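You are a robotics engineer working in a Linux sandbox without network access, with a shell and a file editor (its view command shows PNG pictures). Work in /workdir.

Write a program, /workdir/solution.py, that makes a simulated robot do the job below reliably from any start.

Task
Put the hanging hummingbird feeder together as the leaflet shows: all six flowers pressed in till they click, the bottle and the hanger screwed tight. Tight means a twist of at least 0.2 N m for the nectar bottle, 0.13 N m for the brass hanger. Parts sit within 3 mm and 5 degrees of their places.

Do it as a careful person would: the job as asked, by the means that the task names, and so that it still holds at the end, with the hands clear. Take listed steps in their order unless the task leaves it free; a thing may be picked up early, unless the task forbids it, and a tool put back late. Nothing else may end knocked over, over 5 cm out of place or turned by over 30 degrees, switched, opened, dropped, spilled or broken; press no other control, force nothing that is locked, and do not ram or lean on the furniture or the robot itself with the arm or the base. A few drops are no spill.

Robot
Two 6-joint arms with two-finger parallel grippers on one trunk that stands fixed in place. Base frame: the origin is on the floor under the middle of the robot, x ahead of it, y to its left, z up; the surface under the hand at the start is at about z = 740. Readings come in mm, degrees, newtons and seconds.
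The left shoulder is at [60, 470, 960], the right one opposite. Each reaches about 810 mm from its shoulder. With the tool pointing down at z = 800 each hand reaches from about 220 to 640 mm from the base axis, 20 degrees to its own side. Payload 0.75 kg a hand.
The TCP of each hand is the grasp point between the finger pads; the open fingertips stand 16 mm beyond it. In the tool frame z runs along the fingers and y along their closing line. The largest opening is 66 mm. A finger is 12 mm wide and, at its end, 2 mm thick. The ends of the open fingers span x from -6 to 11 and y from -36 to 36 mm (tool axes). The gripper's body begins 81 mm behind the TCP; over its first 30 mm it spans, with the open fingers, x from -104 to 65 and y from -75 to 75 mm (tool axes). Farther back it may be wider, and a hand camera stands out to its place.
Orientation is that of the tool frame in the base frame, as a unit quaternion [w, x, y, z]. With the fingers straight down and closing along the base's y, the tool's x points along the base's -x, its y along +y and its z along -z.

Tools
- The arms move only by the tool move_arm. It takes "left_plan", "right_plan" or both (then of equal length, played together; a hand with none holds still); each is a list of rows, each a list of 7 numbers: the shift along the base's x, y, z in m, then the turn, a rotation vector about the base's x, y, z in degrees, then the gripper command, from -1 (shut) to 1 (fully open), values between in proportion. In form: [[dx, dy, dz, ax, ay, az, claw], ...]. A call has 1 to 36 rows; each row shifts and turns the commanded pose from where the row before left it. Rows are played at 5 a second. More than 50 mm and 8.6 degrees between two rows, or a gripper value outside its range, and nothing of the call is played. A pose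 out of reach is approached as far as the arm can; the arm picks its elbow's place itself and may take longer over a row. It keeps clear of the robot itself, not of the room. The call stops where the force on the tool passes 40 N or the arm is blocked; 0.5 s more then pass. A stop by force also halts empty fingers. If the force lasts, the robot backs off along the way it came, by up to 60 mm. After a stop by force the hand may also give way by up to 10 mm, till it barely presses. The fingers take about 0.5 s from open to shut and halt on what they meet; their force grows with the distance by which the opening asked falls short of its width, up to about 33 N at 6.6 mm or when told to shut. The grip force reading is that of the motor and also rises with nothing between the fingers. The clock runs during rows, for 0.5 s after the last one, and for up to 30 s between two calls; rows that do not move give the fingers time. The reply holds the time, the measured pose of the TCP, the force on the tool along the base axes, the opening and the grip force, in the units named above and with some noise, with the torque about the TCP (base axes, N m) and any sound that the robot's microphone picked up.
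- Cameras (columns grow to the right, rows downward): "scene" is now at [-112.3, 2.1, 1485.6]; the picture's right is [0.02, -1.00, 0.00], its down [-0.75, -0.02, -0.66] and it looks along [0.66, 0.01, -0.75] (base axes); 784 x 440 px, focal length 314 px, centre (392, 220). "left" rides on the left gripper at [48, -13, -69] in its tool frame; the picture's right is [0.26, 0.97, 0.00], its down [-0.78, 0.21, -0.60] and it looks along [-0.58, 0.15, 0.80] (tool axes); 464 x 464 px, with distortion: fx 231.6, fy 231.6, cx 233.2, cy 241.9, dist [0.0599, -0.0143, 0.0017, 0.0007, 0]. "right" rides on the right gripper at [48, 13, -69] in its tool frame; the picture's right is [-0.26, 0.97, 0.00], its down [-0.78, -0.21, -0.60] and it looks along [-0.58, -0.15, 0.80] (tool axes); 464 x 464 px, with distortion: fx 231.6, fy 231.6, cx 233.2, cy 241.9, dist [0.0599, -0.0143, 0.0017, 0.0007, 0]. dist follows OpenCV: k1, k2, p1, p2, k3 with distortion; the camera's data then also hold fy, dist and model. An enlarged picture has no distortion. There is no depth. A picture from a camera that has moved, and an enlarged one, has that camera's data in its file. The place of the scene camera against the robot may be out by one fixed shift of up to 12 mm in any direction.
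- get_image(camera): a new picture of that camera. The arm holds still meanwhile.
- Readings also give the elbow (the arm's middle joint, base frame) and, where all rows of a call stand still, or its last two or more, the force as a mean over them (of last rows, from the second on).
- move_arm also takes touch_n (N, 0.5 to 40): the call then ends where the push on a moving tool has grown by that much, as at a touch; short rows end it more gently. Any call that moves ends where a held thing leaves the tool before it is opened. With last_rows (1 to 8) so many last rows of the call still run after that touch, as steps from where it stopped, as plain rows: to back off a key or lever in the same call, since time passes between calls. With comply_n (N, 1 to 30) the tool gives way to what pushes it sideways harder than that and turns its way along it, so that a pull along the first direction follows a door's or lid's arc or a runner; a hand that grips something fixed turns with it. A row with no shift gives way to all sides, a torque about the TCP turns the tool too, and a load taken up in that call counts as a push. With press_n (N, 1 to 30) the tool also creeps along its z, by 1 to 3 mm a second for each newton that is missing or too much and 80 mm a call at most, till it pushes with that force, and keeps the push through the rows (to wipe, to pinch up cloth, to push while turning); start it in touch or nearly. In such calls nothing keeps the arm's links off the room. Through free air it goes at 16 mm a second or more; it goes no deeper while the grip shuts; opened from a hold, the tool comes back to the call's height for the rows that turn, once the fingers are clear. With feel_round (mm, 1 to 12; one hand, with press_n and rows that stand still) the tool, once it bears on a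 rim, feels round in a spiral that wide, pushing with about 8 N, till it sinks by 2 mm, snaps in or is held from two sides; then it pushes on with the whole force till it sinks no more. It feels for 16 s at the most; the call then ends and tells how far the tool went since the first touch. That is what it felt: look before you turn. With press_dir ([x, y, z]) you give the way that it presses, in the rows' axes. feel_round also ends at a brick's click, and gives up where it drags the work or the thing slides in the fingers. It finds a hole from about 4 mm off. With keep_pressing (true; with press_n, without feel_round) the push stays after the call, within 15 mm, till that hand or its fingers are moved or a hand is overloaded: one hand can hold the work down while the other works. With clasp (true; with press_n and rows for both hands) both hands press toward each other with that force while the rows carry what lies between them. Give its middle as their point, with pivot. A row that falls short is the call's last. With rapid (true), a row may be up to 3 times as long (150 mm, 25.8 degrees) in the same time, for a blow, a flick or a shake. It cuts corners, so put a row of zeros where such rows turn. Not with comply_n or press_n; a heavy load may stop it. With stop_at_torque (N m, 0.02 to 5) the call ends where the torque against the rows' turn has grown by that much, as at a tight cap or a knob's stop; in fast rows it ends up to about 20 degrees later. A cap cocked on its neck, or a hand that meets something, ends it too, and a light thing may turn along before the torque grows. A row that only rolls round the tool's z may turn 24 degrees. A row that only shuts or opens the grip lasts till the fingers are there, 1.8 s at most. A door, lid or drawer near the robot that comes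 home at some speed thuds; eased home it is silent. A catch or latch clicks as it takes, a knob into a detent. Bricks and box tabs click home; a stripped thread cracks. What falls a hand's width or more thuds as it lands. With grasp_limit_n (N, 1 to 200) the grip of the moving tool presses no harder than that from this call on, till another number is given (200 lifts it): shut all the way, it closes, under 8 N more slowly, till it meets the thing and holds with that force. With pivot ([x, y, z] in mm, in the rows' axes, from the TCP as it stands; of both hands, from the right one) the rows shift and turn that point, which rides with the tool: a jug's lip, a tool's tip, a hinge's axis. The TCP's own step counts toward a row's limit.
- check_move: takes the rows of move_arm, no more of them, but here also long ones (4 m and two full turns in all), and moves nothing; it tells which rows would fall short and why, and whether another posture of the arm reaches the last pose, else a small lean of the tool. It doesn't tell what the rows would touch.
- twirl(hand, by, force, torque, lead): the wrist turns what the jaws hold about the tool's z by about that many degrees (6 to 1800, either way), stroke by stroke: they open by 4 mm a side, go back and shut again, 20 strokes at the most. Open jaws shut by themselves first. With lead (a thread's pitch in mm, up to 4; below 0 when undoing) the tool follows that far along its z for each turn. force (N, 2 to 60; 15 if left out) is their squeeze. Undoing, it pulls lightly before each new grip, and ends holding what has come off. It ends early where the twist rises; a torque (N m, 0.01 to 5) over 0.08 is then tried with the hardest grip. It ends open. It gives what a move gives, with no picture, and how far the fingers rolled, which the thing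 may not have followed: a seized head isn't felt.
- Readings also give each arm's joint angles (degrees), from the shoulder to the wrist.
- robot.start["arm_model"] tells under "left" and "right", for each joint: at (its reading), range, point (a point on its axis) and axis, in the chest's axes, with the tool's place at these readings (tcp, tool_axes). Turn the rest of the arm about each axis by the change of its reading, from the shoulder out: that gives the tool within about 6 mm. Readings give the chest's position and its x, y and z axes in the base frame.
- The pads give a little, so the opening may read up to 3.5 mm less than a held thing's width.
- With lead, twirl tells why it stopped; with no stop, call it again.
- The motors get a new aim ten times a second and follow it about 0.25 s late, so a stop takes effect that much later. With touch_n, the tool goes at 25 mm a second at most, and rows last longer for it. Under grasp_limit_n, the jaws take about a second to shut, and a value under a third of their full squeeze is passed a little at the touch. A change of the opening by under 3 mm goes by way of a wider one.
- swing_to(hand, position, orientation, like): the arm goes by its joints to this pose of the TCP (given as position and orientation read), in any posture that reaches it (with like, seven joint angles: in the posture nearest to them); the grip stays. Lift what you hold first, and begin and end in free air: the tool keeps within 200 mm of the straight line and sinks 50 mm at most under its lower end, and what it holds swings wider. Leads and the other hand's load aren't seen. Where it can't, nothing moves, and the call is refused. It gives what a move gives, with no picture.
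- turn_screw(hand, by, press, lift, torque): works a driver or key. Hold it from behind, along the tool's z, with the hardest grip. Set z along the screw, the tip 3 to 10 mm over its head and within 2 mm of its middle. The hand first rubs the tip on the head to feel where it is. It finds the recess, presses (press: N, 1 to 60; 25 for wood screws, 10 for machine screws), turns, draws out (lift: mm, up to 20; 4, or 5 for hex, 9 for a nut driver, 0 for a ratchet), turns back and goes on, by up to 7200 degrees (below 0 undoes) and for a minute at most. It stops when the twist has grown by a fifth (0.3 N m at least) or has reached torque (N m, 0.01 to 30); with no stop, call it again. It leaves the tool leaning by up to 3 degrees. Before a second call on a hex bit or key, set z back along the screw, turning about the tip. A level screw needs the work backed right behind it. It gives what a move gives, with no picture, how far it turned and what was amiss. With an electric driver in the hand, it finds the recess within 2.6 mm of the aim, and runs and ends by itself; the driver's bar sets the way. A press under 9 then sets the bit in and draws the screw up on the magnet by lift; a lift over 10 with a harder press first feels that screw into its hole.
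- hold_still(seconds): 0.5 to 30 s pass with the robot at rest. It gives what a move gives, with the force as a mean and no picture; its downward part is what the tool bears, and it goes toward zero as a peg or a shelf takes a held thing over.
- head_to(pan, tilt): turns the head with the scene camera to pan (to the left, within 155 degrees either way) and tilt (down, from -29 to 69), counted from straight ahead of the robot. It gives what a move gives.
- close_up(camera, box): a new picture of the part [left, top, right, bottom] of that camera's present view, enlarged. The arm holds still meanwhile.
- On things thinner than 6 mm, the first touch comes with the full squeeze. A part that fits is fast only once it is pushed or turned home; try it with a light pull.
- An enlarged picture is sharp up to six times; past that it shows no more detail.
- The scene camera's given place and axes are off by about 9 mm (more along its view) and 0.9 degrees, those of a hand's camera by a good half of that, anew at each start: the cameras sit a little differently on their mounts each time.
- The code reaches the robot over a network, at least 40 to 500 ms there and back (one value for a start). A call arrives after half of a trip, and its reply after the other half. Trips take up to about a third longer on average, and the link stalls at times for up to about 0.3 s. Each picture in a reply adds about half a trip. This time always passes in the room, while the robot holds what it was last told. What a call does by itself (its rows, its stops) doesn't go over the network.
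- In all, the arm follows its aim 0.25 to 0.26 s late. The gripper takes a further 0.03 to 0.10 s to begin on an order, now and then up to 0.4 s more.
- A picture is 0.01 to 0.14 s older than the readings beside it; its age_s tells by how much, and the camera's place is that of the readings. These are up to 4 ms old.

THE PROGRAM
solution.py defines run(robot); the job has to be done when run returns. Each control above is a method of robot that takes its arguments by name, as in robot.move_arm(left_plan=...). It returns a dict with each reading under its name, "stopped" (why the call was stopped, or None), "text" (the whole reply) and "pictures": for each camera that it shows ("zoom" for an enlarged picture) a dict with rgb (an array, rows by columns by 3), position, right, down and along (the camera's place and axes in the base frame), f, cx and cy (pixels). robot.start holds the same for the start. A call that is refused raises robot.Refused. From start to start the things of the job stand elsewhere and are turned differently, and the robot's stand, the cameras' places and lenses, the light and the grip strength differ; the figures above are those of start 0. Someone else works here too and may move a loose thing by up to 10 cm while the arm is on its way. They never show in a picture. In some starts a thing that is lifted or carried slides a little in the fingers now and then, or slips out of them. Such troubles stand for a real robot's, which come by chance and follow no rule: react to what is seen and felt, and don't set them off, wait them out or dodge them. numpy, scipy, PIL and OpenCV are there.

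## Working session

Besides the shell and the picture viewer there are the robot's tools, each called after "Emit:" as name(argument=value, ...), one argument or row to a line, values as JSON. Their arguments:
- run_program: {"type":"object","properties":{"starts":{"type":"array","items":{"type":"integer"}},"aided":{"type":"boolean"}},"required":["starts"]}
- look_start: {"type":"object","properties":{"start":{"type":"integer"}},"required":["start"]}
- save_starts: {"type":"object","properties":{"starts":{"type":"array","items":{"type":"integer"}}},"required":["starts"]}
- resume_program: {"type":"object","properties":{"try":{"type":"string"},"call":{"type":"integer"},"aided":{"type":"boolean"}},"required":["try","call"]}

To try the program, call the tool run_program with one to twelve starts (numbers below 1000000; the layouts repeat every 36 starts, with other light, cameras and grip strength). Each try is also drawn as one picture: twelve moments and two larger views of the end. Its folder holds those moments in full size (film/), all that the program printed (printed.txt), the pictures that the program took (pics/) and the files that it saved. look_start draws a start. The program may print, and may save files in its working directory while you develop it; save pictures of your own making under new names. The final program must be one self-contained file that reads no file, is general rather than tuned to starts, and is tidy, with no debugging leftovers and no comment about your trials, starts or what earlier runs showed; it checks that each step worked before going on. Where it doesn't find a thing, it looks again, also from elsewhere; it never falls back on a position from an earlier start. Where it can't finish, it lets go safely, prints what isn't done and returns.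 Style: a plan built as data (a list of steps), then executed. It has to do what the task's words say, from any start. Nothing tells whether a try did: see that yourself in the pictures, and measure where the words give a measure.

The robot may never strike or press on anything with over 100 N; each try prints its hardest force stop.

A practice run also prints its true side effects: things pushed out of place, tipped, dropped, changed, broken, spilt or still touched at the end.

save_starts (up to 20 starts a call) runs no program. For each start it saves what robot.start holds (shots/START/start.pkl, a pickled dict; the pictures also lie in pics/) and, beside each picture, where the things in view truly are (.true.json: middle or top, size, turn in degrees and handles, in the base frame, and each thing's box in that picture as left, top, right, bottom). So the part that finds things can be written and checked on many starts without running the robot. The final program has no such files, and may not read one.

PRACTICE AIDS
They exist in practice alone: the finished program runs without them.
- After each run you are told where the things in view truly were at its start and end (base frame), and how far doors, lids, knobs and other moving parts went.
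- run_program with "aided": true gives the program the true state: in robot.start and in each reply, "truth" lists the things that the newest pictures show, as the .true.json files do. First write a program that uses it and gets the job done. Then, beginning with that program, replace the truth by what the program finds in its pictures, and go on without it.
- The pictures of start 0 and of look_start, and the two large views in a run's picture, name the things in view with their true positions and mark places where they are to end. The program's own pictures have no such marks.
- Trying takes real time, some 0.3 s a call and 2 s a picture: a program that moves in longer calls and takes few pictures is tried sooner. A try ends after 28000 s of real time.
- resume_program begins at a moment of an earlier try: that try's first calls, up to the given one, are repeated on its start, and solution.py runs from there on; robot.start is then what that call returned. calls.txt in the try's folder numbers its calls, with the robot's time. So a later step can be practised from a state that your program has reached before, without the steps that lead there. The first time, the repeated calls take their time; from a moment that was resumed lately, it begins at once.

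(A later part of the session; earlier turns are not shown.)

```bash
cd /workdir && cat src/j_job.py
```

```text
# ------------------------------------------------------------------- the job

class Thread(NamedTuple):
    strokes: int   # about how many of the wrist it takes
    torque: float  # N m to tighten to, with a margin over what counts as tight
    press: float   # N that keep the feeder from turning along


class Step(NamedTuple):
    action: str
    part: str
    onto: str = "table"
    seat: np.ndarray = np.eye(4)  # the part's final pose in the frame of what it goes onto
    entry: float = 0.0            # the height over the seat at which the two first meet
    slant: float = 0.0            # how far the fingers may slant against its axis
    thread: Thread = None


PLAN = [
    Step("stand", "basin", slant=50),
    Step("slip_on", "ring", "basin", pose(12 * UP), entry=20, slant=35),
    Step("slip_on", "cover", "basin", pose(32 * UP), entry=16, slant=45),
    *[Step("click_in", "flower", "cover", port @ pose(-10.5 * UP), entry=10.5, slant=25) for port in PORTS],
    Step("screw_on", "bottle", "basin", pose(37.3 * UP), entry=10.7, thread=Thread(4, 0.40, 12)),
    Step("slip_on", "moat", "bottle", pose(124.5 * UP), entry=37.5, slant=35),
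    Step("screw_on", "hanger", "bottle", pose(149.5 * UP), entry=12.5, thread=Thread(5, 0.23, 10)),
]


class Assembler(Worker):
    """The actions that the plan is made of."""

    ATTEMPTS = 5

    def base(self, step):
        return self.named(step.onto, True)[0]

    def goal(self, step):
        base = self.base(step)
        seat = base.frame() @ step.seat

        def liking(arm, tool):
            """A screw wants the wrist wound back, a flower the camera turned to the cover."""
            if step.thread:
                return 0.2 * (arm.kinematics.joints(tool)[5] + 170)
            return 0.2 * (norm(step.seat[:2, 3]) + tool[:2, 0] @ (base.frame() - seat)[:2, 3])

        return Goal(seat, step.slant, liking)

    def clear_site(self):
        """Move small parts out of the place that the ring will take."""
        for part in list(self.world.parts):
            if not part.fitted and part.shape.radius < 30 and self.planner.in_the_way(part, self.planner.site[None]):
                move = self.planner.relay(part, self.planner.grasps(part))
                if move.part:
                    self.let_go()
                    self.carry_out(move)

    def keep_site(self):
        """Follow a feeder that was moved; a basin that is still bare is stood anew."""
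        fitted = [part for part in self.world.parts if part.fitted]
        if len(fitted) < 2 and all(norm((part.middle() - self.planner.site)[:2]) > 30 for part in fitted):
            self.let_go()
            self.stand(PLAN[0])
        self.planner.site = self.named("basin", True)[0].frame()[:3, 3]
        if len(fitted) < 2:
            self.clear_site()

    def hover(self, part, step):
        """Bring a held part just over the place where it goes in."""
        arm, base, goal = part.carrier, self.base(step), self.goal(step)
        _, best = self.planner.placing(part, arm, inv(part.local()), goal.frames(), goal.liking)
        if best is None:
            raise Trouble(f"the {part.name} cannot be brought to its place as it is held")
        seat = inv(base.frame()) @ best @ pose(-4 * UP)
        self.travel(arm, shifted(best, UP * (step.entry + 26)) @ inv(part.local()))
        part.loosen(variance(1.0, 2.0))
        self.world.jolt(1, 3)
        marks = [mark for mark in self.world.parts if mark.fitted and base in (mark, mark.carrier)]
        sightings = [self.look(arm, *marks)[part]]
        for height, tolerance in ((12, 1.5), (5, 0.7)):
            self.bring(part, base.frame() @ seat, step.entry + height, tolerance=tolerance)
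            sightings.append(self.look(arm)[part])
        if not any(sightings):
            raise Trouble(f"the {part.name} has shifted in the fingers")

    def height(self, part, step):
        """How far a part is over its seat."""
        return (inv(self.base(step).frame() @ step.seat) @ part.frame())[2, 3]

    def lower_in(self, part, step, depth):
        """Lower a held part till it is so deep in; feel round for the way if it bears on the rim."""
        arm = part.carrier
        for _ in range(3):
            self.hover(part, step)
            arm.press(3, min(36, int(12 + step.entry / 1.5)))
            if self.height(part, step) > step.entry - max(depth, 4):
                arm.press(5, 36, feel_round=3)
            part.loosen(variance(1.0, 2.0))
            self.look(arm)
            if -7 < self.height(part, step) < step.entry - depth:
                return
            self.slide(arm, 15 * UP)
        raise Trouble(f"the {part.name} does not go onto the {step.onto}")

    def seat(self, part, step, doubt, height=0.0):
        """Take a part to be in line with its seat, at the turn that it has."""
        place = self.base(step).frame() @ step.seat
        yaw = heading((inv(place) @ part.frame())[:3, 0])
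        part.put(place @ pose(UP * height, about_z(yaw)), doubt, self.base(step))

    def confirm(self, part, step, arm, clicked=False):
        """See that a part that was let go sits in its seat, and count it as fitted."""
        self.seat(part, step, variance((1, 1, 2.5), (2, 2, 15)))
        self.world.jolt(2, 4)
        self.look(arm, *[part] * (not clicked))
        slant = angle_between(part.frame()[:3, 2], self.base(step).frame()[:3, 2])
        if not clicked and (self.height(part, step) > 3.5 or slant > 4.5 + 20 / part.shape.radius):
            raise Trouble(f"the {part.name} does not sit in its place")
        self.seat(part, step, variance((0.4, 0.4, 0.1), (0.05, 0.05, 4)))
        part.fitted = True

    # actions

    def stand(self, step):
        """Stand the basin where there is room and where one hand can do all the fitting."""
        for basin in self.named(step.part, True):
            basin.fitted = False
        basin = self.search(step.part)[0]
        self.planner.choose_site(basin)
        self.clear_site()
        if norm((basin.frame()[:3, 3] - self.planner.site)[:2]) > 8:
            goal = Goal(pose(self.planner.site), step.slant)
            basin = self.fetch(step.part, goal)
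            _, frame = self.planner.placing(basin, basin.carrier, inv(basin.local()), goal.frames())
            if frame is None:
                raise Trouble("the basin cannot be brought to its place as it is held")
            self.set_down(basin, frame)
        foot = basin.frame()[:3, 3]
        basin.put(pose((*foot[:2], *self.world.floor(foot[None]))), variance((2, 2, 0.1), (0.05, 0.05, 0)))
        basin.fitted = True

    def slip_on(self, step):
        self.keep_site()
        part = self.fetch(step.part, self.goal(step))
        arm = part.carrier
        self.lower_in(part, step, 7)
        arm.press(1, 4)
        self.release(part, self.base(step))
        self.confirm(part, step, arm)

    def click_in(self, step):
        flower = self.fetch(step.part, self.goal(step))
        arm = flower.carrier
        for _ in range(3):
            self.hover(flower, step)
            arm.press(10, 16, feel_round=3)
            clicked = self.clicked(arm)
            arm.press(1, 4)
            if clicked:
                break
            flower.loosen(variance(1.5, 3.0))
            self.look(arm)
            if self.height(flower, step) < step.entry - 4:
                break
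            self.slide(arm, 15 * UP)
        else:
            raise Trouble("the flower does not go into its port")
        self.release(flower, self.base(step))
        self.confirm(flower, step, arm, clicked or self.poke(flower, step, arm))

    def clicked(self, arm):
        return any(sound in str(arm.reply.get("heard")) for sound in ("snap", "click"))

    def poke(self, flower, step, arm):
        """Press a flower that stands in its port home with the shut fingertips; true if it clicks."""
        self.world.jolt(2, 4)
        self.look(arm)
        arm.grip(0)
        top = apply(self.base(step).frame() @ step.seat, UP * (flower.shape.height + 8))
        self.approach(arm, shifted(arm.tool(), top - apply(arm.tool(), FINGERTIP)), tolerance=1.2)
        for force in (12, 22):
            arm.press(force, 10)
            if clicked := self.clicked(arm):
                break
        self.slide(arm, 35 * UP)
        arm.grip(WIDE_OPEN)
        return clicked

    def screw_on(self, step):
        """Start a part on its thread, or go on with one that is started, and turn it till it is tight."""
        part = next((part for part in self.named(step.part, False) if part.threaded), None)
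        if part:
            move = self.planner.direct(part, self.planner.grasps(part), self.goal(step))
            if not move.part:
                raise Trouble(f"the {part.name} cannot be taken again")
            self.pick(part, move.grasp)
        else:
            part = self.fetch(step.part, self.goal(step))
            self.lower_in(part, step, -1)
            part.threaded = True
        arm = part.carrier
        for count in range(step.thread.strokes + 4):
            tight = self.stroke(part, step.thread, count >= step.thread.strokes)
            height = np.clip(self.height(part, step), 0, step.entry)
            arm.press(1, 4)
            self.release(part, self.base(step))
            self.world.jolt(4, 20)
            if tight:
                return self.confirm(part, step, arm)
            self.seat(part, step, variance((0.5, 0.5, 2), (0.3, 0.3, 15)), height)
            self.regrip(part, arm)
        raise Trouble(f"the {part.name} does not come tight")

    def stroke(self, part, thread, due):
        """Turn a held screw as far as the wrist goes; true once it bears the full twist.

        It runs under a light push; where it resists, a harder push keeps the feeder from turning along.
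        """
        arm, force, resists = part.carrier, 3, due
        for _ in range(30):
            if arm.q[5] > 148 or arm.opening < part.kind.width - 4:
                break
            if resists:
                force = min(max(force, 0.5 * thread.press) + 0.25 * thread.press, 1.25 * thread.press)
                arm.press(force, 4)
                self.check(arm, arm.twist(part.middle(), 9, 3, force))
            else:
                force = 3
                self.check(arm, arm.twist(part.middle(), min(32, 155 - arm.q[5]), 8, force))
            if resists and arm.torque() > thread.torque:
                return True
            resists = arm.torque() > 0.06 + 0.005 * force
        return False

    def regrip(self, part, arm):
        """Wind the wrist back and take hold again."""
        arm.claw = WIDE_OPEN
        self.check(arm, arm.follow(arm.arc(arm.q, np.r_[arm.q[:5], -155]), settle=1))
        self.look(arm, part)
        spin = heading(-(inv(part.frame()) @ arm.tool())[:3, 0])
        opening = min(WIDE_OPEN, part.kind.width + 12)
        self.pick(part, Grasp(0, arm, grasp_frame(part.kind, spin, 0), spin, 0, 1, opening), standoff=0)

    # running the plan

    def recover(self, trouble):
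        """Free the hands, unless only the feeder was lost from sight, and take a fresh look at everything."""
        for part in trouble.args[1:]:
            if part in self.world.parts and not part.carrier and not part.fitted:
                self.world.refuted.append((part.kind, part.frame()))
                self.world.parts.remove(part)
        if not (any(part.fitted for part in trouble.args[1:]) and self.survey()):
            self.let_go()
            if not self.survey() and len(self.world.landmarks()) == 1:
                self.world.parts.remove(*self.world.landmarks())

    def do(self, step):
        trouble = Trouble("")
        for attempt in range(self.ATTEMPTS):
            try:
                if attempt:
                    self.recover(trouble)
                if not self.world.parts:
                    self.survey()
                getattr(self, step.action)(step)
                return True
            except Trouble as error:
                trouble = error
            except (self.robot.Refused, ValueError, IndexError) as error:
                trouble = Trouble(repr(error))
            print(f"{step.part} onto {step.onto}:", trouble.args[0])
        return False

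    def work(self, plan):
        """Do the steps in order; gives those that are left."""
        left = list(itertools.dropwhile(self.do, plan))
        with contextlib.suppress(Trouble):
            self.let_go()
            for arm in self.arms:
                self.park(arm)
        return left


def run(robot):
    left = Assembler(robot).work(PLAN)
    if left:
        print("Not done:", ", ".join(f"{step.part} onto {step.onto}" for step in left))
    else:
        print("The feeder is put together.")
```

```bash
cd /workdir && cat src/g_world.py
```

```text
# ----------------------------------------------------------------- the table

class Slab(NamedTuple):
    """A raised flat on the table: the pose of its top, its half sizes and its corner radius."""
    top: np.ndarray
    half: tuple
    rounding: float = 0.0

    def aside(self, points):
        beyond = abs(apply(inv(self.top), points)[..., :2]) - self.half
        return norm(np.maximum(beyond, 0), axis=-1) + np.minimum(beyond.max(-1), 0) - self.rounding

    def distance(self, points):
        gaps = np.stack([self.aside(points), points[..., 2] - self.top[2, 3]], -1)
        return norm(np.maximum(gaps, 0), axis=-1) + np.minimum(gaps.max(-1), 0)


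BOARD = ((0, 0, 9), (130, 120))
BLOCKS = [((-58, -75, 21), (64, 41)), ((77, 62, 25), (31, 31))]
BARS = [((52, 0, 19), (7, 100)), ((-52, 0, 19), (7, 100))]
BLOCK_HOLES = np.array([(x, y, 21) for x in (-104, -58, -12) for y in (-97, -53)] + [(77, 62, 25)], float)
ROBOT_DECK = Slab(pose((0, 0, 835)), (195, 700))
CELL = 3.0
MAP = grid(*(np.arange(low, high, CELL) for low, high in WORKSPACE.T + [(0, 70), (0, 0)]), [TABLE])[:, :, 0]


class World:
    """What the cameras have shown of the table and the parts on it."""

    ZOOM = 4

    def __init__(self, robot):
        self.robot, self.belief = robot, Belief()
        self.arms = {hand: Arm(robot, hand, self.belief) for hand in HANDS}
        self.parts, self.boards, self.slabs, self.holes, self.refuted, self.gains = [], [], [], [], [], {}
        self.room, self.leeway = np.zeros(MAP.shape[:2]), np.full(MAP.shape[:2], 200.0)
        self.belief.fade("scene", 0.0, variance(8.0, 0.7))

    # cameras

    def eye(self, view):
        """The true pose of the camera that has just taken this picture."""
        if view.camera == "scene":
            return nudged(view.reported, self.belief["scene"])
        arm = self.arms[view.camera]
        return arm.tool(view.q) @ arm.camera()

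    def eye_blocks(self, view):
        return ["scene"] if view.camera == "scene" else [(view.camera, "mount"), *self.arms[view.camera].blocks()]

    def develop(self, picture, camera):
        """A view with its white balance taken from the wood, and the fingers masked."""
        view = View(picture, camera, self.gains.get(camera, 1.0))
        arm = self.arms.get(camera)
        if arm:
            arm.q = view.q = arm.kinematics.joints(view.reported @ inv(arm.mount))
            view.block_fingers(inv(arm.camera()), arm.opening)
        if camera not in self.gains:
            rgb, shown = self.overhead(view, 0)
            rgb = rgb[shown & (rgb.max(2) > 70)]
            warmth = rgb[:, 0] / (rgb[:, 2] + 1)
            wood = rgb[(warmth > np.percentile(warmth, 45)) & (warmth < np.percentile(warmth, 80))]
            self.gains[camera] = WOOD / np.median(wood, axis=0)
            view.rgb *= np.float32(self.gains[camera])
        return view

    def hand_view(self, arm):
        return self.develop(self.robot.get_image(camera=arm.hand)["pictures"][arm.hand], arm.hand)

    def scene_view(self):
        """The whole table, pieced together from enlarged pictures."""
        whole = View(self.robot.get_image(camera="scene")["pictures"]["scene"], "scene")
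        corners = np.r_[grid(*WORKSPACE.T, [TABLE]).reshape(-1, 3), [[700, 0, TABLE + 170]]]
        pixels = whole.project(apply(inv(self.eye(whole)), corners))
        tile = whole.size // self.ZOOM
        counts = np.minimum(np.ceil(np.ptp(pixels, axis=0) / tile), self.ZOOM).astype(int)
        first = np.clip((pixels.min(0) + pixels.max(0) - counts * tile) // 2, 0, whole.size - counts * tile)
        tiles = [[self.robot.close_up(camera="scene", box=[*map(float, corner), *map(float, corner + tile)])
                  ["pictures"]["zoom"] for corner in column]
                 for column in first + grid(*map(range, counts)) * tile]
        rgb = np.hstack([np.vstack([piece["rgb"] for piece in column]) for column in tiles])
        return self.develop(dict(tiles[0][0], rgb=rgb), "scene")

    def overhead(self, view, height):
        """The picture as seen from straight above, true at a height over the table."""
        points = apply(inv(self.eye(view)), MAP + UP * height)
        pixels = view.project(points)
        return view.sample(pixels), view.shows(pixels) & (points[..., 2] > 50)

    def find_fingers(self, arm, view):
        fit = view.find_fingers(inv(arm.camera()), arm.opening)
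        return fit.support > 0.6 and self.belief.learn_fit(
            [(arm.hand, "mount")], lambda: inv(arm.camera()), fit, np.zeros(3), variance(0.25, 0.2))

    # boards and free room

    def find_boards(self, view):
        rgb, shown = self.overhead(view, BOARD[0][2])
        coloured = np.max([likeness(rgb, colour) for colour in (RED, GREEN, YELLOW)], axis=0) > 0
        grey = np.clip((rgb[..., 2] / (rgb.max(2) + 1) - 0.74) / 0.08, -1, 1) * (shown & ~coloured)
        grey = np.pad(np.where(rgb.max(2) < 60, 0, grey), 30).astype(np.float32)
        patch = grid(*[np.arange(-64, 65) * CELL] * 2, [0])[:, :, 0]
        yaws, scores = np.arange(-90, 90, 1.5), []
        for yaw in yaws:
            aside = Slab(pose(axes=about_z(yaw)), BOARD[1]).aside(patch)
            template = np.select([aside < -15, aside < 0, aside < 12], [0.3, 1, -1], 0)
            scores.append(cv2.matchTemplate(grey, (template / abs(template).sum()).astype(np.float32), cv2.TM_CCORR))
        scores, self.boards = np.array(scores), []
        middles = MAP[34:-34, 34:-34]
        scores[:, middles[..., 0] > 660] = 0
        while scores.max() > 0.4 and len(self.boards) < 2:
            k, i, j = np.unravel_index(scores.argmax(), scores.shape)
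            scores[:, norm(middles - middles[i, j], axis=2) < 220] = 0
            fits = [self.align_board(view, pose(middles[i, j], about_z(yaws[k] + quarter))) for quarter in (0, 90)]
            frames = [self.eye(view) @ fit.frame @ pose(axes=about_z(half))
                      for fit in sorted(fits, key=lambda fit: -fit.seen) for half in (0, 180)]
            holes = [self.dark_holes(view, frame) for frame in frames]
            frame = frames[np.argmax(holes) if max(holes) > 2 else 0]
            self.boards.append((view.reported, inv(self.eye(view)) @ frame, BLOCKS if max(holes) > 2 else BARS))
        self.lay_boards()

    def lay_boards(self):
        """Put the boards where the scene camera, as now calibrated, saw them."""
        self.slabs, self.holes = [], []
        for reported, seen, holders in self.boards:
            eye = nudged(reported, self.belief["scene"])
            ray = eye[:3, :3] @ seen[:3, 3]
            frame = pose(eye[:3, 3] + ray * (TABLE - eye[2, 3]) / ray[2], about_z(heading((eye @ seen)[:3, 0])))
            self.slabs += [Slab(frame @ pose(top), half) for top, half in [BOARD, *holders]]
            if holders == BLOCKS:
                self.holes += [Slab(frame @ pose((x, y, BOARD[0][2])), (0, 0), radius)
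                               for (x, y, _), radius in zip(BLOCK_HOLES, [8] * 6 + [17])]

    def align_board(self, view, board):
        """Pull a board's pose onto the outline of its top."""
        corners = np.array([(1, 1, 1), (-1, 1, 1), (-1, -1, 1), (1, -1, 1), (1, 1, 1)]) * (*BOARD[1], BOARD[0][2])
        points = np.concatenate([np.linspace(a, b, 40)[2:-2] for a, b in itertools.pairwise(corners)])
        tangents = np.repeat(unit(np.diff(corners, axis=0)), 36, axis=0)
        guess = inv(self.eye(view)) @ board
        sides = np.tile([WHITE, NOTHING], (len(points), 1))
        return view.align(lambda at: (points, view.normals(at, points, tangents), sides),
                          lambda change: nudged(guess, change), variance((5, 5, 0.01), (0.01, 0.01, 2)),
                          9 * view.scale(guess[:3, 3]), view.scale(guess[:3, 3]))

    def dark_holes(self, view, board):
        """How many round dark spots lie where a board with this pose has its small holes."""
        near = grid(*[np.arange(-12, 13, 1.5)] * 2, [0]).reshape(-1, 3)
        rim = np.array([about_z(angle)[:, 0] * 7.5 for angle in range(0, 360, 45)])
        light = [view.sample(view.project(apply(inv(self.eye(view)) @ board, BLOCK_HOLES[:6, None] + near + offset)))
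                 .min(2) for offset in [np.zeros(3), *rim]]
        return int(((np.min(light[1:], axis=0) - 1.6 * light[0]).max(1) > 10).sum())

    def not_wood(self, view, height):
        rgb, shown = self.overhead(view, height)
        coloured = np.max([likeness(rgb, colour) for colour in (RED, GREEN, YELLOW, WHITE)], axis=0) > -0.4
        return coloured | (likeness(rgb, DARK) > 0) | ~shown

    def find_room(self, view):
        """How far each place is from the table's edge and from foreign things, and from the tall ones at the back."""
        pixels = view.project(apply(inv(self.eye(view)), MAP))
        known = (view.cast(self.things(view), pixels)[2] >= 0).reshape(MAP.shape[:2])
        for slab in self.slabs:
            known |= slab.aside(MAP) < 10
        foreign = self.not_wood(view, 0) & ~ndimage.binary_dilation(known, iterations=4)
        foreign = ndimage.binary_opening(np.pad(foreign, 3, constant_values=True), iterations=2)
        self.room = CELL * ndimage.distance_transform_edt(~foreign)[3:-3, 3:-3]
        self.room = np.minimum(self.room, WORKSPACE[1, 0] - 60 - MAP[..., 0])
        tall = foreign[3:-3, 3:-3] & (MAP[..., 0] > 600)
        for height in (40, 80, 120, 160):
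            tall &= ndimage.binary_dilation(self.not_wood(view, height), iterations=2)
        labels, _ = ndimage.label(ndimage.binary_opening(tall, iterations=2))
        tall = np.isin(labels, labels[-4]) & (labels > 0)
        tall[-1] = True
        self.leeway = CELL * ndimage.distance_transform_edt(~tall)

    def wall_distance(self, points):
        cells = np.clip((points[:, :2] - WORKSPACE[0]) // CELL, 0, np.array(MAP.shape[:2]) - 1).astype(int)
        return np.maximum(self.leeway[cells[:, 0], cells[:, 1]] - 10, points[:, 2] - TABLE - 280)

    def floor(self, points, margin=0.0):
        """The height of what a thing would stand on at these places."""
        slabs = self.slabs + [Slab(part.frame() @ pose(UP * 5), (0, 0), part.shape.radius)
                              for part in self.parts if part.fitted and part.name == "cover"]
        heights = [np.where(slab.aside(points) < margin, slab.top[2, 3], TABLE) for slab in slabs]
        floor = np.max([np.full(points.shape[:-1], TABLE), *heights], axis=0)
        for hole in self.holes:
            floor[hole.aside(points) < -margin] = hole.top[2, 3]
        return floor

    def lowered(self, shape, frame, along=UP):
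        """The frame slid along a direction till the part rests."""
        for _ in range(3):
            hull = apply(frame, shape.hull)
            frame = shifted(frame, along / along[2] * (self.floor(hull) - hull[:, 2]).max())
        return frame

    def rest_doubt(self, shape, frame, aside):
        """The doubt about a part that was lowered; it is larger where it may lean on an edge."""
        hull = apply(frame, shape.hull)
        feet = hull[hull[:, 2] < hull[:, 2].min() + 2]
        if np.ptp([self.floor(feet, -5), self.floor(feet, 5)]) > 1:
            return variance((aside, aside, 5), (5, 5, 30))
        if 10 < tilt_of(frame) < 170:
            spin = np.r_[0, 0, 0, 10 * frame[:3, 2]]
            return variance((aside, aside, 1), (2.5, 2.5, 30)) + np.outer(spin, spin)
        return variance((aside, aside, 0.4), (0.4, 0.4, 30))

    # parts

    def things(self, view, but=None):
        eye = inv(self.eye(view))
        return [(part.shape, eye @ part.frame()) for part in self.parts if part is not but]

    def take_in(self, view, part, fit):
        middle = apply(fit.frame, part.shape.middle)
        error = 0.2 + 0.3 / view.scale(middle)
        ray = middle @ fit.frame[:3, :3] * error / part.shape.extent
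        blur = variance(0.5 * error, np.degrees(error / part.shape.extent) * np.array([1, 1, 2]))
        blur[:3, :3] += np.outer(ray, ray)
        return self.belief.learn_fit(self.eye_blocks(view) + part.blocks(),
                                     lambda: inv(self.eye(view)) @ part.frame(), fit, part.shape.middle, blur)

    def best_fit(self, view, kind, guess, doubt, reach, others):
        """The best of the fits from as many turns about the axis as the doubt calls for."""
        turns = [0.0]
        if kind.period and doubt[5, 5] > 10 ** 2:
            turns = np.arange(0, kind.period, kind.period / 4) - kind.period / 2
        return max((view.refine(kind.shape, guess @ pose(axes=about_z(angle)), doubt, reach, others)
                    for angle in turns), key=lambda fit: fit.support * fit.seen ** 0.3)

    def sight(self, view, part):
        """Correct the belief by the part's outline. True if seen, False if missed, None if out of view."""
        def predict():
            return inv(self.eye(view)) @ part.frame()

        guess, shape, others = predict(), part.shape, self.things(view, part)
        middle = apply(guess, shape.middle)
        if middle[2] < 25 or shape.extent * view.scale(middle) < 8:
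            return None
        shown = len(view.outline(shape, guess, others)[0])
        if shown < 14 or (view.camera == "scene" and isinstance(part.carrier, Arm)):
            return None
        doubt = self.belief.doubt(self.eye_blocks(view) + part.blocks(),
                                  lambda: difference(guess, predict(), shape.middle))
        reach = 2 + 2.5 * np.sqrt(np.trace(doubt[:3, :3]))
        if part.kind.count > 1 and reach > 30:
            return None
        if reach > 5:
            guess, _ = view.match(shape, guess, reach, others)
        reach = min(reach, 2 + shape.extent / 12)
        fit = self.best_fit(view, part.kind, guess, 2 * doubt + variance(1.3, 0.7), reach, others)
        if fit.support > 0.55 and fit.seen > 10 and self.take_in(view, part, fit):
            return True
        return False if shown > 14 + shape.extent / 3 else None

    def observe(self, view):
        """Sight all parts, the large ones first."""
        seen = {part: self.sight(view, part) for part in sorted(self.parts, key=lambda part: -part.shape.extent)}
        self.lay_boards()
        return seen

    def jolt(self, shift, spin):
        """Allow for the feeder having been pushed about, and its ring and cover turned."""
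        for part in self.parts:
            if part.fitted and part.name in ("basin", "ring", "cover"):
                part.loosen(variance((0.1, 0.1, 0), (0, 0, spin)) if part.carrier else variance((shift, shift, 0), 0))

    def seek(self, view, part, spreads):
        """Sight a part that was missed, allowing for more and more movement."""
        before = self.belief.covariance.copy()
        for spread in spreads:
            if part.fitted:
                self.jolt(spread, min(3 * spread, 25))
            elif part.carrier:
                part.loosen(variance(spread, 2.5 * spread))
            else:
                part.loosen(variance((spread, spread, 0.4), (0.5, 0.5, 3 * spread)))
            if self.sight(view, part):
                return True
        self.belief.covariance = before
        return False

    def landmarks(self):
        """The large parts of the feeder, the largest first."""
        marks = [part for part in self.parts if part.fitted and part.shape.radius > 20]
        return sorted(marks, key=lambda part: -part.shape.extent)

    def review(self, view):
        """Forget the loose parts that are not where they were; true if the feeder, if begun, is found."""
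        found = any(self.seek(view, mark, (3, 45)) for mark in self.landmarks())
        for cover in (mark for mark in self.landmarks() if found and mark.name == "cover"):
            self.turn_to_flowers(view, cover)
        self.jolt(1, 20 * found)
        seen = self.observe(view)
        self.parts[:] = [part for part in self.parts if part.fitted or isinstance(part.carrier, Arm)
                         or seen[part] or self.seek(view, part, (3,))]
        return found or not self.landmarks()

    def turn_to_flowers(self, view, cover):
        """Give the cover the turn at which the flowers in it lie on yellow."""
        petals = [apply(part.local(), (x, y, 17)) for part in self.parts if part.carrier is cover
                  for x, y in ((7, 0), (0, 7), (-7, 0), (0, -7))]
        if petals:
            turns = [pose(axes=about_z(angle)) for angle in range(0, 360, 4)]
            pixels = view.project(np.array([apply(inv(self.eye(view)) @ cover.frame() @ spin, petals) for spin in turns]))
            yellow = ndimage.gaussian_filter1d((likeness(view.sample(pixels), YELLOW) > 0).sum(1) * 1.0, 1, mode="wrap")
            if yellow.max() > yellow[0] + 2:
                cover.put(cover.frame() @ turns[yellow.argmax()], variance((0.4, 0.4, 0.1), (0.05, 0.05, 4)), cover.carrier)

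    def candidates(self, view, name, tilt, seed, reach, but=None):
        """(quality, name, pose at rest, fit) for a kind of part that lies at one tilt near a pixel."""
        kind, eye, others = KINDS[name], self.eye(view), self.things(view, but)
        ray, shape = eye[:3, :3] @ view.rays(seed)[0], kind.shape
        mark = UP * [profile[:, 1].mean() for colour, profile, _ in shape.bodies if colour == kind.colour][-1]
        matches = []
        for yaw in range(0, 360, 24) if tilt % 180 else np.arange(0, kind.period or 1, 30):
            axes = about_z(yaw) @ turn((tilt, 0, 0))
            frame = self.lowered(shape, pose(eye[:3, 3] + 100 * ray - axes @ mark, axes), ray)
            matches.append(view.match(shape, inv(eye) @ frame, reach, others))
        for frame, score in sorted(matches, key=lambda match: -match[1])[:2 if tilt % 180 else 1]:
            if score > 0.3:
                frame = self.lowered(shape, eye @ frame, eye[:3, :3] @ apply(frame, shape.middle))
                own = np.kron(np.eye(2), frame[:3, :3])
                doubt = own.T @ (self.rest_doubt(shape, frame, 6.0) + variance(1.0, 0.7)) @ own + self.belief.doubt(
                    self.eye_blocks(view), lambda: difference(inv(eye) @ frame, inv(self.eye(view)) @ frame, shape.middle))
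                fit = self.best_fit(view, kind, inv(eye) @ frame, doubt, 2 + shape.extent / 10, others)
                refuted = sum(kind is other and abs(tilt_of(place) - tilt) < 20 and norm((place - frame)[:3, 3]) < 15
                              for other, place in self.refuted)
                odds = kind.rests[tilt] * 0.7 ** refuted * min(1.0, 1.3 - 2 * view.clutter(kind, fit.frame, others))
                yield view.quality(shape, fit, others) * odds, name, frame, fit

    def explain(self, view, names, seed, reach):
        """Candidates for a patch: standing parts first, and lying ones unless it is plain already."""
        found = []
        for rank in range(4):
            for name in names:
                for tilt in list(KINDS[name].rests)[rank:rank + 1]:
                    found += self.candidates(view, name, tilt, seed, reach)
            if max((quality for quality, *_ in found), default=0) > 0.68:
                break
        return found

    def missing(self):
        return [name for name, kind in KINDS.items() if sum(part.name == name for part in self.parts) < kind.count]

    def patches(self, view, colour, within):
        """Middle (pixel), radius and area (mm) of each unexplained patch of a colour over the table."""
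        eye = self.eye(view)
        mask = (likeness(cv2.blur(view.rgb, (3, 3)), colour) > 0.1) & (view.blocked == 0)
        explained = np.zeros_like(mask)
        if len(rows):
            explained[rows, columns] = view.cast(self.things(view), np.c_[columns, rows])[0] == colour
        mask &= ~ndimage.binary_dilation(explained, iterations=4)
        _, _, boxes, middles = cv2.connectedComponentsWithStats(mask.astype(np.uint8))
        for (_, _, *size, area), seed in zip(boxes[1:], middles[1:]):
            ray = eye[:3, :3] @ view.rays(seed)[0]
            if ray[2] < -0.15:
                places = [eye[:3, 3] + ray * (TABLE + height - eye[2, 3]) / ray[2] for height in (15, 120)]
                scale = view.scale(apply(inv(eye), places[0]))
                if any(within(place) for place in places[:2 if colour == RED else 1]) and area > 25:
                    yield seed, max(size) / 2 / scale, area / scale ** 2

    def detect(self, view, within=lambda place: ((place[:2] > WORKSPACE[0]) & (place[:2] < WORKSPACE[1])).all()):
        """Add the missing parts that this picture shows."""
        for colour in (RED, GREEN, YELLOW):
            added = True
            while added and (names := [name for name in self.missing() if KINDS[name].colour == colour]):
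                found, added = [], False
                for seed, radius, area in self.patches(view, colour, within):
                    likely = [name for name in names
                              if area > 6 * KINDS[name].shape.radius and radius < 4 * KINDS[name].shape.extent]
                    found += self.explain(view, likely, seed, radius + 4)
                for quality, name, frame, fit in sorted(found, key=lambda candidate: -candidate[0]):
                    if quality > 0.28 and name in self.missing():
                        added |= self.adopt(view, name, frame, fit)

    def adopt(self, view, name, rest, fit):
        """Make a part of a fit, unless it lies in one that is known."""
        shape, frame = KINDS[name].shape, self.eye(view) @ fit.frame
        spot = view.project(apply(fit.frame, shape.middle))
        for other in self.parts:
            apart = norm(view.project(apply(inv(self.eye(view)), other.middle())) - spot)
            if other.kind.colour == KINDS[name].colour and apart < 10 * view.scale(fit.frame[:3, 3]):
                return False
            if np.mean(other.shape.distance(apply(inv(other.frame()) @ frame, shape.hull)) < -2) > 0.1:
                return False
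        if tilt_of(rest) % 180 < 1 or tilt_of(rest) > 179:
            frame = pose(frame[:3, 3], swing(frame[:3, 2], rest[:3, 2]) @ frame[:3, :3])
        frame = self.lowered(shape, frame, apply(frame, shape.middle) - self.eye(view)[:3, 3])
        part = Part(name, self.belief, frame, self.rest_doubt(shape, frame, 40.0))
        if not self.take_in(view, part, fit):
            return False
        self.parts.append(part)
        return True
```

```bash
cd /workdir && cat src/h_plan.py src/c_parts.py
```

```text
# ------------------------------------------------------------------ planning

class Trouble(Exception):
    """A step did not go as it should; it may be tried again after a new look."""


@functools.cache
def gripper_points(opening):
    """Points on the skin of the hand in the tool frame, and the berth that each should be given."""
    fingers = [(x, side * (opening / 2 + y), 16 - back)
               for back in (0, 4, 8, 12, 17, 23, 30, 38, 47, 57, 68, 80) for side in (-1, 1)
               for x in np.linspace(max(-2.2 - 0.36 * back, -28), min(7.6 + 0.21 * back, 28), 4)
               for y in np.linspace(0, min(2.3 + 0.42 * back, 36), 3)]
    camera = [(x, y, z) for x, z in ((38, -76), (47, -69), (56, -63), (65, -75), (65, -95)) for y in range(-28, 29, 14)]
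    rail = grid(np.linspace(-38, 38, 5), np.linspace(-75, 75, 11), (-81, -115)).reshape(-1, 3)
    bracket = grid(np.linspace(-104, -50, 4), np.linspace(-36, 36, 5), (-81, -115, -150)).reshape(-1, 3)
    wrist = grid((-45, 0, 45), (-45, 0, 45), (-150, -185, -220)).reshape(-1, 3)
    points = np.r_[fingers, camera, rail, bracket, wrist]
    return points, np.clip((-points[:, 2] - 20) / 10, 0, 5)


def grasp_frame(kind, spin, slant, side=1):
    """The tool in a part's frame, the fingers slanted against its axis."""
    radius, height = kind.grip
    height -= kind.sag * abs(np.sin(np.radians(slant)))
    bite = kind.bite + 3 * abs(np.sin(np.radians(slant)))
    tip = FINGERTIP * (not kind.screwed, 1, 1)
    return pose(axes=about_z(spin)) @ pose((0, side * radius, height), about_y(180 - slant)) @ pose(UP * bite - tip)


class Grasp(NamedTuple):
    cost: float
    arm: Arm
    frame: np.ndarray
    spin: float
    slant: float
    side: int
    opening: float
    sunk: float = 0.0  # how far the fingertips have to go into a hole


class Goal(NamedTuple):
    """Where a part is to go at any turn about its axis, the slant allowed, and a cost of the tool's pose."""
    frame: np.ndarray
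    slant: float
    liking: Callable = lambda arm, tool: 0.0

    def frames(self):
        return [self.frame @ pose(UP * 4, about_z(angle)) for angle in range(0, 360, 15)]


class Move(NamedTuple):
    """A grasp of a part, and where it is to be set down unless it can go straight to its goal."""
    cost: float
    part: Part = None
    grasp: Grasp = None
    stop: np.ndarray = None


NO_MOVE = Move(np.inf)


class Planner:
    """Chooses grasps, places and paths that are in reach and clear of everything known."""

    TILTS = (0, 12, -12, 24, -24, 34, -34, 39, -39, 44, -44, 49, -49, 54, 60, 70, 80, 90)

    def __init__(self, world):
        self.world, self.site, self.fitter, self.ignored = world, None, None, None

    # clearance

    def obstacles(self, but=None):
        return [(part.shape, inv(part.frame())) for part in self.world.parts
                if part is not but and part is not self.ignored and not isinstance(part.root(), Arm)]

    def gaps(self, points, berth, obstacles):
        """The least distance of these points from each thing nearby."""
        gaps = [(points[:, 2] - berth).min() - TABLE, (self.world.wall_distance(points) - berth).min()]
        low = points[:, 2] - berth < TABLE + 125
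        if low.any():
            gaps += [(slab.distance(points[low]) - berth[low]).min() for slab in [ROBOT_DECK, *self.world.slabs]]
        for shape, into in obstacles:
            local = apply(into, points)
            near = ((local - shape.middle) ** 2).sum(1) < (shape.extent + berth + 30) ** 2
            if near.any():
                gaps.append((shape.distance(local[near]) - berth[near]).min())
        return np.array(gaps)

    def arm_gaps(self, arm, tool, opening, obstacles):
        points, berth = gripper_points(round(opening))
        shoulder, elbow, wrist = arm.kinematics.links(arm.kinematics.joints(tool))
        links = np.r_[np.linspace(shoulder, elbow, 8)[4:], np.linspace(elbow, wrist, 8)[1:]]
        return self.gaps(np.r_[apply(tool, points), links], np.r_[berth, [38] * len(links)], obstacles)

    def strain(self, arm, tool, kind):
        """The cost of a posture; infinite out of reach. The shoulder lifts a heavy part only with the wrist near."""
        slack = min(arm.slack(tool), arm.slack(shifted(tool, 25 * UP)) + 2)
        if slack < 0.5:
            return np.inf
        slant = angle_between(tool[:3, 2], -UP)
        q = arm.kinematics.joints(tool)
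        shoulder, _, wrist = arm.kinematics.links(q)
        stretch = kind.heavy * max(0.0, norm((wrist - shoulder)[:2]) - 480)
        return max(0.0, 20 - slack) + 15 * max(0.0, 6 - slack) + 0.3 * slant + 0.02 * abs(q[5]) + 0.8 * stretch

    def crowding(self, arm, tool, opening, obstacles):
        """The cost of the things close to a pose of the hand; infinite if it would touch."""
        gaps = self.arm_gaps(arm, tool, opening, obstacles)
        return np.inf if gaps.min() < 0.3 else 0.5 * (np.clip(7 - gaps, 0, 7) ** 2).sum()

    # grasps

    def grasps(self, part):
        """The best way to take a part where it lies, for each arm and slant."""
        kind, frame, obstacles = part.kind, part.frame(), self.obstacles()
        up, tilt, solid = frame[2, :3], tilt_of(frame), not kind.grip[0]
        if 15 < tilt < 165:
            spins = [(heading(-up), tilt), (heading(up), -tilt)]
        else:
            spins = [(spin, 0 if tilt < 90 else 180) for spin in np.arange(0, 360, 12)]
        hull = apply(frame, part.shape.hull)
        rim, grasps = float(self.world.floor(part.middle()[None], 14)[0]), []
        in_hole = any((hole.aside(hull) < 3).all() for hole in self.world.holes)
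        for arm, lean, side in itertools.product(self.world.arms.values(), self.TILTS, (1,) if solid else (1, -1)):
            options, best = [], {}
            raises = kind.bite * np.array([0, 0.8, 1.6])[:1 + solid * ((abs(lean) > 30) + (abs(lean) > 40))]
            for (spin, slope), higher in itertools.product(spins, raises):
                slant = wrap(slope + lean)
                grasp = grasp_frame(kind, spin, slant, side)
                tip = apply(frame @ grasp, FINGER_EDGE[:3] * (1, 0, 1))[:, 2].min()
                lack = max(higher, hull[:, 2].min() + 2.5 - tip) * solid
                grasp, sunk = shifted(grasp, up * lack), max(0.0, rim + 1 - tip - lack) * in_hole
                options.append((self.strain(arm, frame @ grasp, kind) + 3 * lack + 5 * sunk, spin, slant, grasp, sunk))
            options.sort(key=lambda option: option[0])
            for (strain, spin, slant, grasp, sunk), gap in itertools.product(options, (6, 3.5)):
                cost, opening = strain + 3 * (6 - gap), min(WIDE_OPEN, kind.width + 2 * gap)
                limit, tool = best[slant].cost if slant in best else np.inf, shifted(frame @ grasp, UP * sunk)
                if cost < limit and (cost := cost + self.crowding(arm, tool, opening, obstacles)) < limit:
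                    best[slant] = Grasp(cost, arm, grasp, spin, slant, side, opening, sunk)
            grasps += best.values()
        return sorted(grasps, key=lambda grasp: grasp.cost)

    def placing(self, part, arm, grasp, frames, liking=lambda arm, tool: 0.0, limit=np.inf):
        """The cheapest of these poses of a held part, as (cost, pose); grasp is the tool in its frame."""
        obstacles, best = self.obstacles(part), (np.inf, None)
        options = [(self.strain(arm, frame @ grasp, part.kind) + liking(arm, frame @ grasp), frame) for frame in frames]
        for strain, frame in sorted(options, key=lambda option: option[0]):
            if strain < limit:
                cost = strain + self.crowding(arm, frame @ grasp, min(WIDE_OPEN, part.kind.width + 8), obstacles)
                if cost < limit:
                    best, limit = (cost, frame), cost
        return best

    def direct(self, part, grasps, goal):
        """The best grasp that serves both to pick the part and to bring it to its goal."""
        best = NO_MOVE
        for grasp in grasps:
            cost = grasp.cost + 0.5 * abs(grasp.slant)
            if abs(grasp.slant) <= goal.slant and cost < best.cost:
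                cost += self.placing(part, grasp.arm, grasp.frame, goal.frames(), goal.liking)[0]
                best = Move(cost, part, grasp) if cost < best.cost else best
        return best

    # places on the table

    def room_at(self, spots, part, radius, ignore=()):
        """How much room is left round a circle at each of these spots."""
        room = np.full(len(spots), np.inf)
        for slab in self.world.slabs:
            rise = slab.top[2, 3] - spots[:, 2]
            span = radius if rise.max() > 10 else min(radius, part.shape.radius + 14)
            room = np.minimum(room, np.where(rise > 1, slab.aside(spots) - span + 6, np.inf))
        for other in self.world.parts:
            if other is not part and other not in ignore and not isinstance(other.root(), Arm):
                reach = other.shape.radius if tilt_of(other.frame()) < 15 else other.shape.extent
                room = np.minimum(room, norm(spots[:, :2] - other.middle()[:2], axis=1) - reach - radius)
        return room

    def free_spots(self, part, radius, ignore=()):
        """Level places with that much room, each with the room that is left over."""
        spots, foot = MAP[::4, ::4].reshape(-1, 3).copy(), part.shape.radius + 8
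        spots[:, 2] = self.world.floor(spots)
        level = (self.world.floor(spots, foot) == self.world.floor(spots, -foot)) & (spots[:, 2] < TABLE + 10)
        room = np.minimum(self.room_at(spots, part, radius, ignore), self.world.room[::4, ::4].ravel() - radius)
        return spots[level & (room > 0)], room[level & (room > 0)]

    def relay(self, part, grasps, away=None):
        """A move to a place on the table from where the fitting hand can take the part upright."""
        spots, room = self.free_spots(part, part.shape.radius + 14)
        reach = norm(spots[:, :2] - self.fitter.kinematics.shoulder[:2], axis=1)
        costs = (np.clip(reach - 490, 0, None) * 0.3 + np.clip(reach - 560, 0, None) + np.clip(270 - reach, 0, None)
                 + 0.4 * np.clip(45 - room, 0, None) + 0.02 * norm(spots - part.middle(), axis=1))
        keep_off = 125 + part.shape.radius + 60 * (part.shape.height > 100)
        for place in [self.site] + [away] * (away is not None):
            costs += 5 * np.clip(keep_off - norm(spots[:, :2] - place[:2], axis=1), 0, None)
        best, tilt = NO_MOVE, tilt_of(part.frame())
        leans = [(0, 0)] + [(lean, 2 * lean) for lean in (12, 24) if lean <= part.kind.rights] + [(90, 150)] * (tilt > 150)
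        for grasp, (lean, extra) in itertools.product(grasps, leans):
            lean *= np.sign(grasp.slant)
            slope = abs(grasp.slant - lean)
            if slope > (50 if part.shape.height < 100 else 90):
                continue
            span = norm(spots[:, :2] - grasp.arm.kinematics.shoulder[:2], axis=1)
            within = np.flatnonzero(span < 580 + 200 * np.sin(np.radians(slope)))
            for index in within[np.argsort(costs[within])][:48:4]:
                cost = grasp.cost + extra + costs[index]
                if cost + 0.3 * slope < best.cost:
                    rest = self.world.lowered(part.shape, pose(spots[index], about_y(lean) @ about_z(-grasp.spin)))
                    frames = [pose(rest[:3, 3], about_z(yaw) @ rest[:3, :3]) for yaw in range(0, 360, 15)]
                    more, frame = self.placing(part, grasp.arm, grasp.frame, frames, limit=best.cost - cost)
                    best = Move(cost + more, part, grasp, frame) if more < np.inf else best
        return best

    def move_toward(self, part, goal):
        """The next move that brings a part to its goal or nearer to it."""
        grasps = self.grasps(part)
        move = self.direct(part, grasps, goal)
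        upright = self.placing(part, self.fitter, grasp_frame(part.kind, 0, 0), goal.frames(), goal.liking)[0]
        if move.cost > upright + 70:
            relay = self.relay(part, grasps)
            if relay.cost + upright + 70 < move.cost:
                before, after = (norm(at[:2, 3] - self.fitter.kinematics.shoulder[:2]) for at in (part.frame(), relay.stop))
                return relay if after < max(575, before - 40) or tilt_of(part.frame()) > 15 else move
        return move

    def unblock(self, part, goal):
        """A move of the loose part that stands in the way of this one."""
        others = [other for other in self.world.parts if other is not part and not other.fitted]
        for other in sorted(others, key=lambda other: norm(other.middle() - part.middle()) - 2 * other.shape.extent):
            self.ignored = other
            freed = self.move_toward(part, goal).part
            self.ignored = None
            if freed and (move := self.relay(other, self.grasps(other), part.middle())).part:
                return move
        return NO_MOVE

    def in_the_way(self, part, sites):
        """Whether a small part would be under the ring at these sites, or too near it to be taken."""
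        hull = apply(part.frame(), part.shape.hull[::5])
        return norm(sites[:, None, :2] - hull[:, :2], axis=2).min(1) < 97 + 30 * (tilt_of(part.frame()) > 60)

    def choose_site(self, basin):
        """The place for the feeder, with room for the ring, and the hand that will fit the parts."""
        small = [part for part in self.world.parts if part.shape.radius < 30]
        spots, room = self.free_spots(basin, 100, small)
        here = basin.frame()[None, :3, 3]
        spots, room = np.r_[here, spots], np.r_[self.room_at(here, basin, 94, small), room]
        costs = 0.3 * np.clip(30 - room, 0, None) + 0.1 * norm(spots - here, axis=1)
        costs[0] += -25 + 40 * max(0.0, -room[0]) + 200 * (tilt_of(basin.frame()) > 3)
        for part in small:
            costs += 60 * self.in_the_way(part, spots)
        costs += np.clip(170 - self.world.wall_distance(spots), 0, None)
        options = []
        for arm in self.world.arms.values():
            reach = norm(spots[:, :2] - arm.kinematics.shoulder[:2], axis=1)
            total = costs + np.clip(reach - 490, 0, None) * 0.6 + np.clip(reach - 535, 0, None) * 5
            total += np.clip(260 - reach, 0, None) + 0.4 * sum(
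                max(0.0, norm((part.middle() - arm.kinematics.shoulder)[:2]) - 700)
                for part in self.world.parts if part.shape.radius > 60)
            options.append((total.min(), arm, spots[total.argmin()]))
        _, self.fitter, self.site = min(options, key=lambda option: option[0])

    # paths

    def route(self, arm, goal, berth=22.0):
        """Joint readings for a way up, across and down to a pose, no higher than need be."""
        start, obstacles = arm.tool(), self.obstacles()
        cargo = [apply(inv(start) @ part.frame(), part.shape.hull) for part in self.world.parts if part.root() is arm]
        best = (-np.inf, None)
        for first, last in sorted(itertools.product(range(0, 281, 35), repeat=2), key=sum):
            ends = [shifted(start, UP * first), shifted(goal, UP * last)]
            if any(rise and end[2, 3] > 1130 for rise, end in zip((first, last), ends)):
                continue
            up = arm.line(start, ends[0], 25) if first else [arm.q]
            over = arm.kinematics.limited(arm.joints(ends[1]))
            across, least = arm.arc(up[-1], over), np.inf
            for q in across[:-1]:
                tool = arm.tool(q)
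                gaps = [self.arm_gaps(arm, tool, max(arm.opening, arm.claw), obstacles)]
                gaps += [self.gaps(apply(tool, hull), np.zeros(len(hull)), obstacles) for hull in cargo]
                least = min(least, np.concatenate(gaps).min())
                if least <= best[0]:
                    break
            if least > best[0]:
                best = (least + 1, up + across + (arm.line(ends[1], goal, 25) if last else []))
            if least > berth:
                break
        return best[1]


class Kind(NamedTuple):
    """What is known of a sort of part before it is seen."""
    shape: Shape
    colour: int          # by which it is looked for
    period: float        # turn after which it looks the same; 0 for any
    rests: dict          # the odds of each tilt of its axis at which it can lie, the likeliest first
    grip: tuple          # where the fingers pinch it: (radius, height)
    width: float         # across that place
    bite: float          # how far the fingertips reach past that place
    sag: float = 0.0     # how much lower it is pinched from the side
    rights: float = 0.0  # the lean from which it falls back on its foot
    count: int = 1
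    screwed: bool = False
    heavy: bool = False


PORTS = around(6, 43.7, 5.0)
EYELET = [(10.9 + 2.2 * np.cos(a), 2.2 * np.sin(a)) for a in np.linspace(0, 2 * np.pi, 9)]
PETAL = [(0, 10.4), (6.4, 10.4), (6.5, 16.7), (5.5, 18), (0, 18)]
SPOKES = [spoke @ pose(axes=turn((-90, 0, 0))) for spoke in around(6, 0.0, 4.3)]
KINDS = {
    "ring": Kind(
        Shape((RED, tube(83, 91.9, 0, 8.9)), (RED, tube(63, 66.9, 0, 8.9)),
              *[(RED, rod(2.9, 67, 83), spoke) for spoke in SPOKES]),
        RED, 60, {0: 1}, (87.5, 4.5), 9, 3.5),
    "cover": Kind(
        Shape((RED, [(17.4, 0), (63, 0), (63, 5), (22.8, 5), (22.8, 18.4), (17.4, 18.4), (17.4, 0)]),
              *[(DARK, [(0, 0.05), (4.2, 0.05)], port) for port in PORTS]),
        RED, 60, {0: 1}, (0, 12.5), 45.6, 4.5),
    "basin": Kind(
        Shape((WHITE, [(0, 0), (67, 0), (67, 11.8), (62.3, 11.8), (60.1, 31.8), (56.5, 31.8),
                       (56.5, 10), (0, 10)]),
              (RED, tube(12.5, 16.4, 10, 48))),
        RED, 0, {0: 1}, (0, 39), 32.8, 8, heavy=True),
    "bottle": Kind(
        Shape((WHITE, rod(11.9, 0, 12.7)), (RED, rod(21.2, 12.7, 15.8)),
              (WHITE, [(0, 15.8), (20.2, 15.8), (25.8, 25), (29, 34), (29, 111.8), (0, 111.8)]),
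              (RED, rod(3.7, 125.9, 152)), (YELLOW, rod(3.7, 152, 162)),
              (RED, [(0, 111.8), (29, 111.8), (29, 122.9), (26.5, 125.9), (0, 125.9)])),
        RED, 0, {0: 1, 90: 1}, (0, 110), 58, 10, sag=22, screwed=True),
    "moat": Kind(
        Shape((GREEN, [(4.5, 0), (26, 0), (26, 22.2), (24, 22.2), (24, 3.2), (8, 3.2), (8, 26),
                       (4.5, 26), (4.5, 0)])),
        GREEN, 0, {0: 1, 90: 0.65}, (0, 13), 52, 7, rights=24),
    "flower": Kind(
        Shape((YELLOW, [(0, 0), (2.7, 0), (3.6, 1.5), (3.6, 10.4), (0, 10.4)]),
              *[(YELLOW, PETAL, petal) for petal in around(5, 5.2)], (DARK, [(0, 13.6), (2, 13.6)])),
        YELLOW, 72, {0: 1, 47: 0.9, 180: 0.75, 90: 0.65}, (0, 14.5), 22.4, 2.8, count=6),
    "hanger": Kind(
        Shape((YELLOW, [(0, 0), (13, 0), (13, 14.7), (12, 16.7), (0, 16.7)]),
              (YELLOW, EYELET, pose((0, 0, 28.4), turn((90, 0, 0))))),
        YELLOW, 180, {0: 1, 111: 0.9}, (0, 9), 26, 5, rights=24, screwed=True),
}

TABLE = 740.0
WORKSPACE = np.array([[205.0, -430.0], [790.0, 790.0]])
FINGER_EDGE = np.array([[-16.5, 3.9, -24], [-2.2, 0, 16], [7.6, 0, 16], [7.6, 2.3, 16], [13.8, 14.9, -14]])
FINGERTIP = np.array([2.0, 0.0, 16.0])
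WIDE_OPEN = 66.0
```

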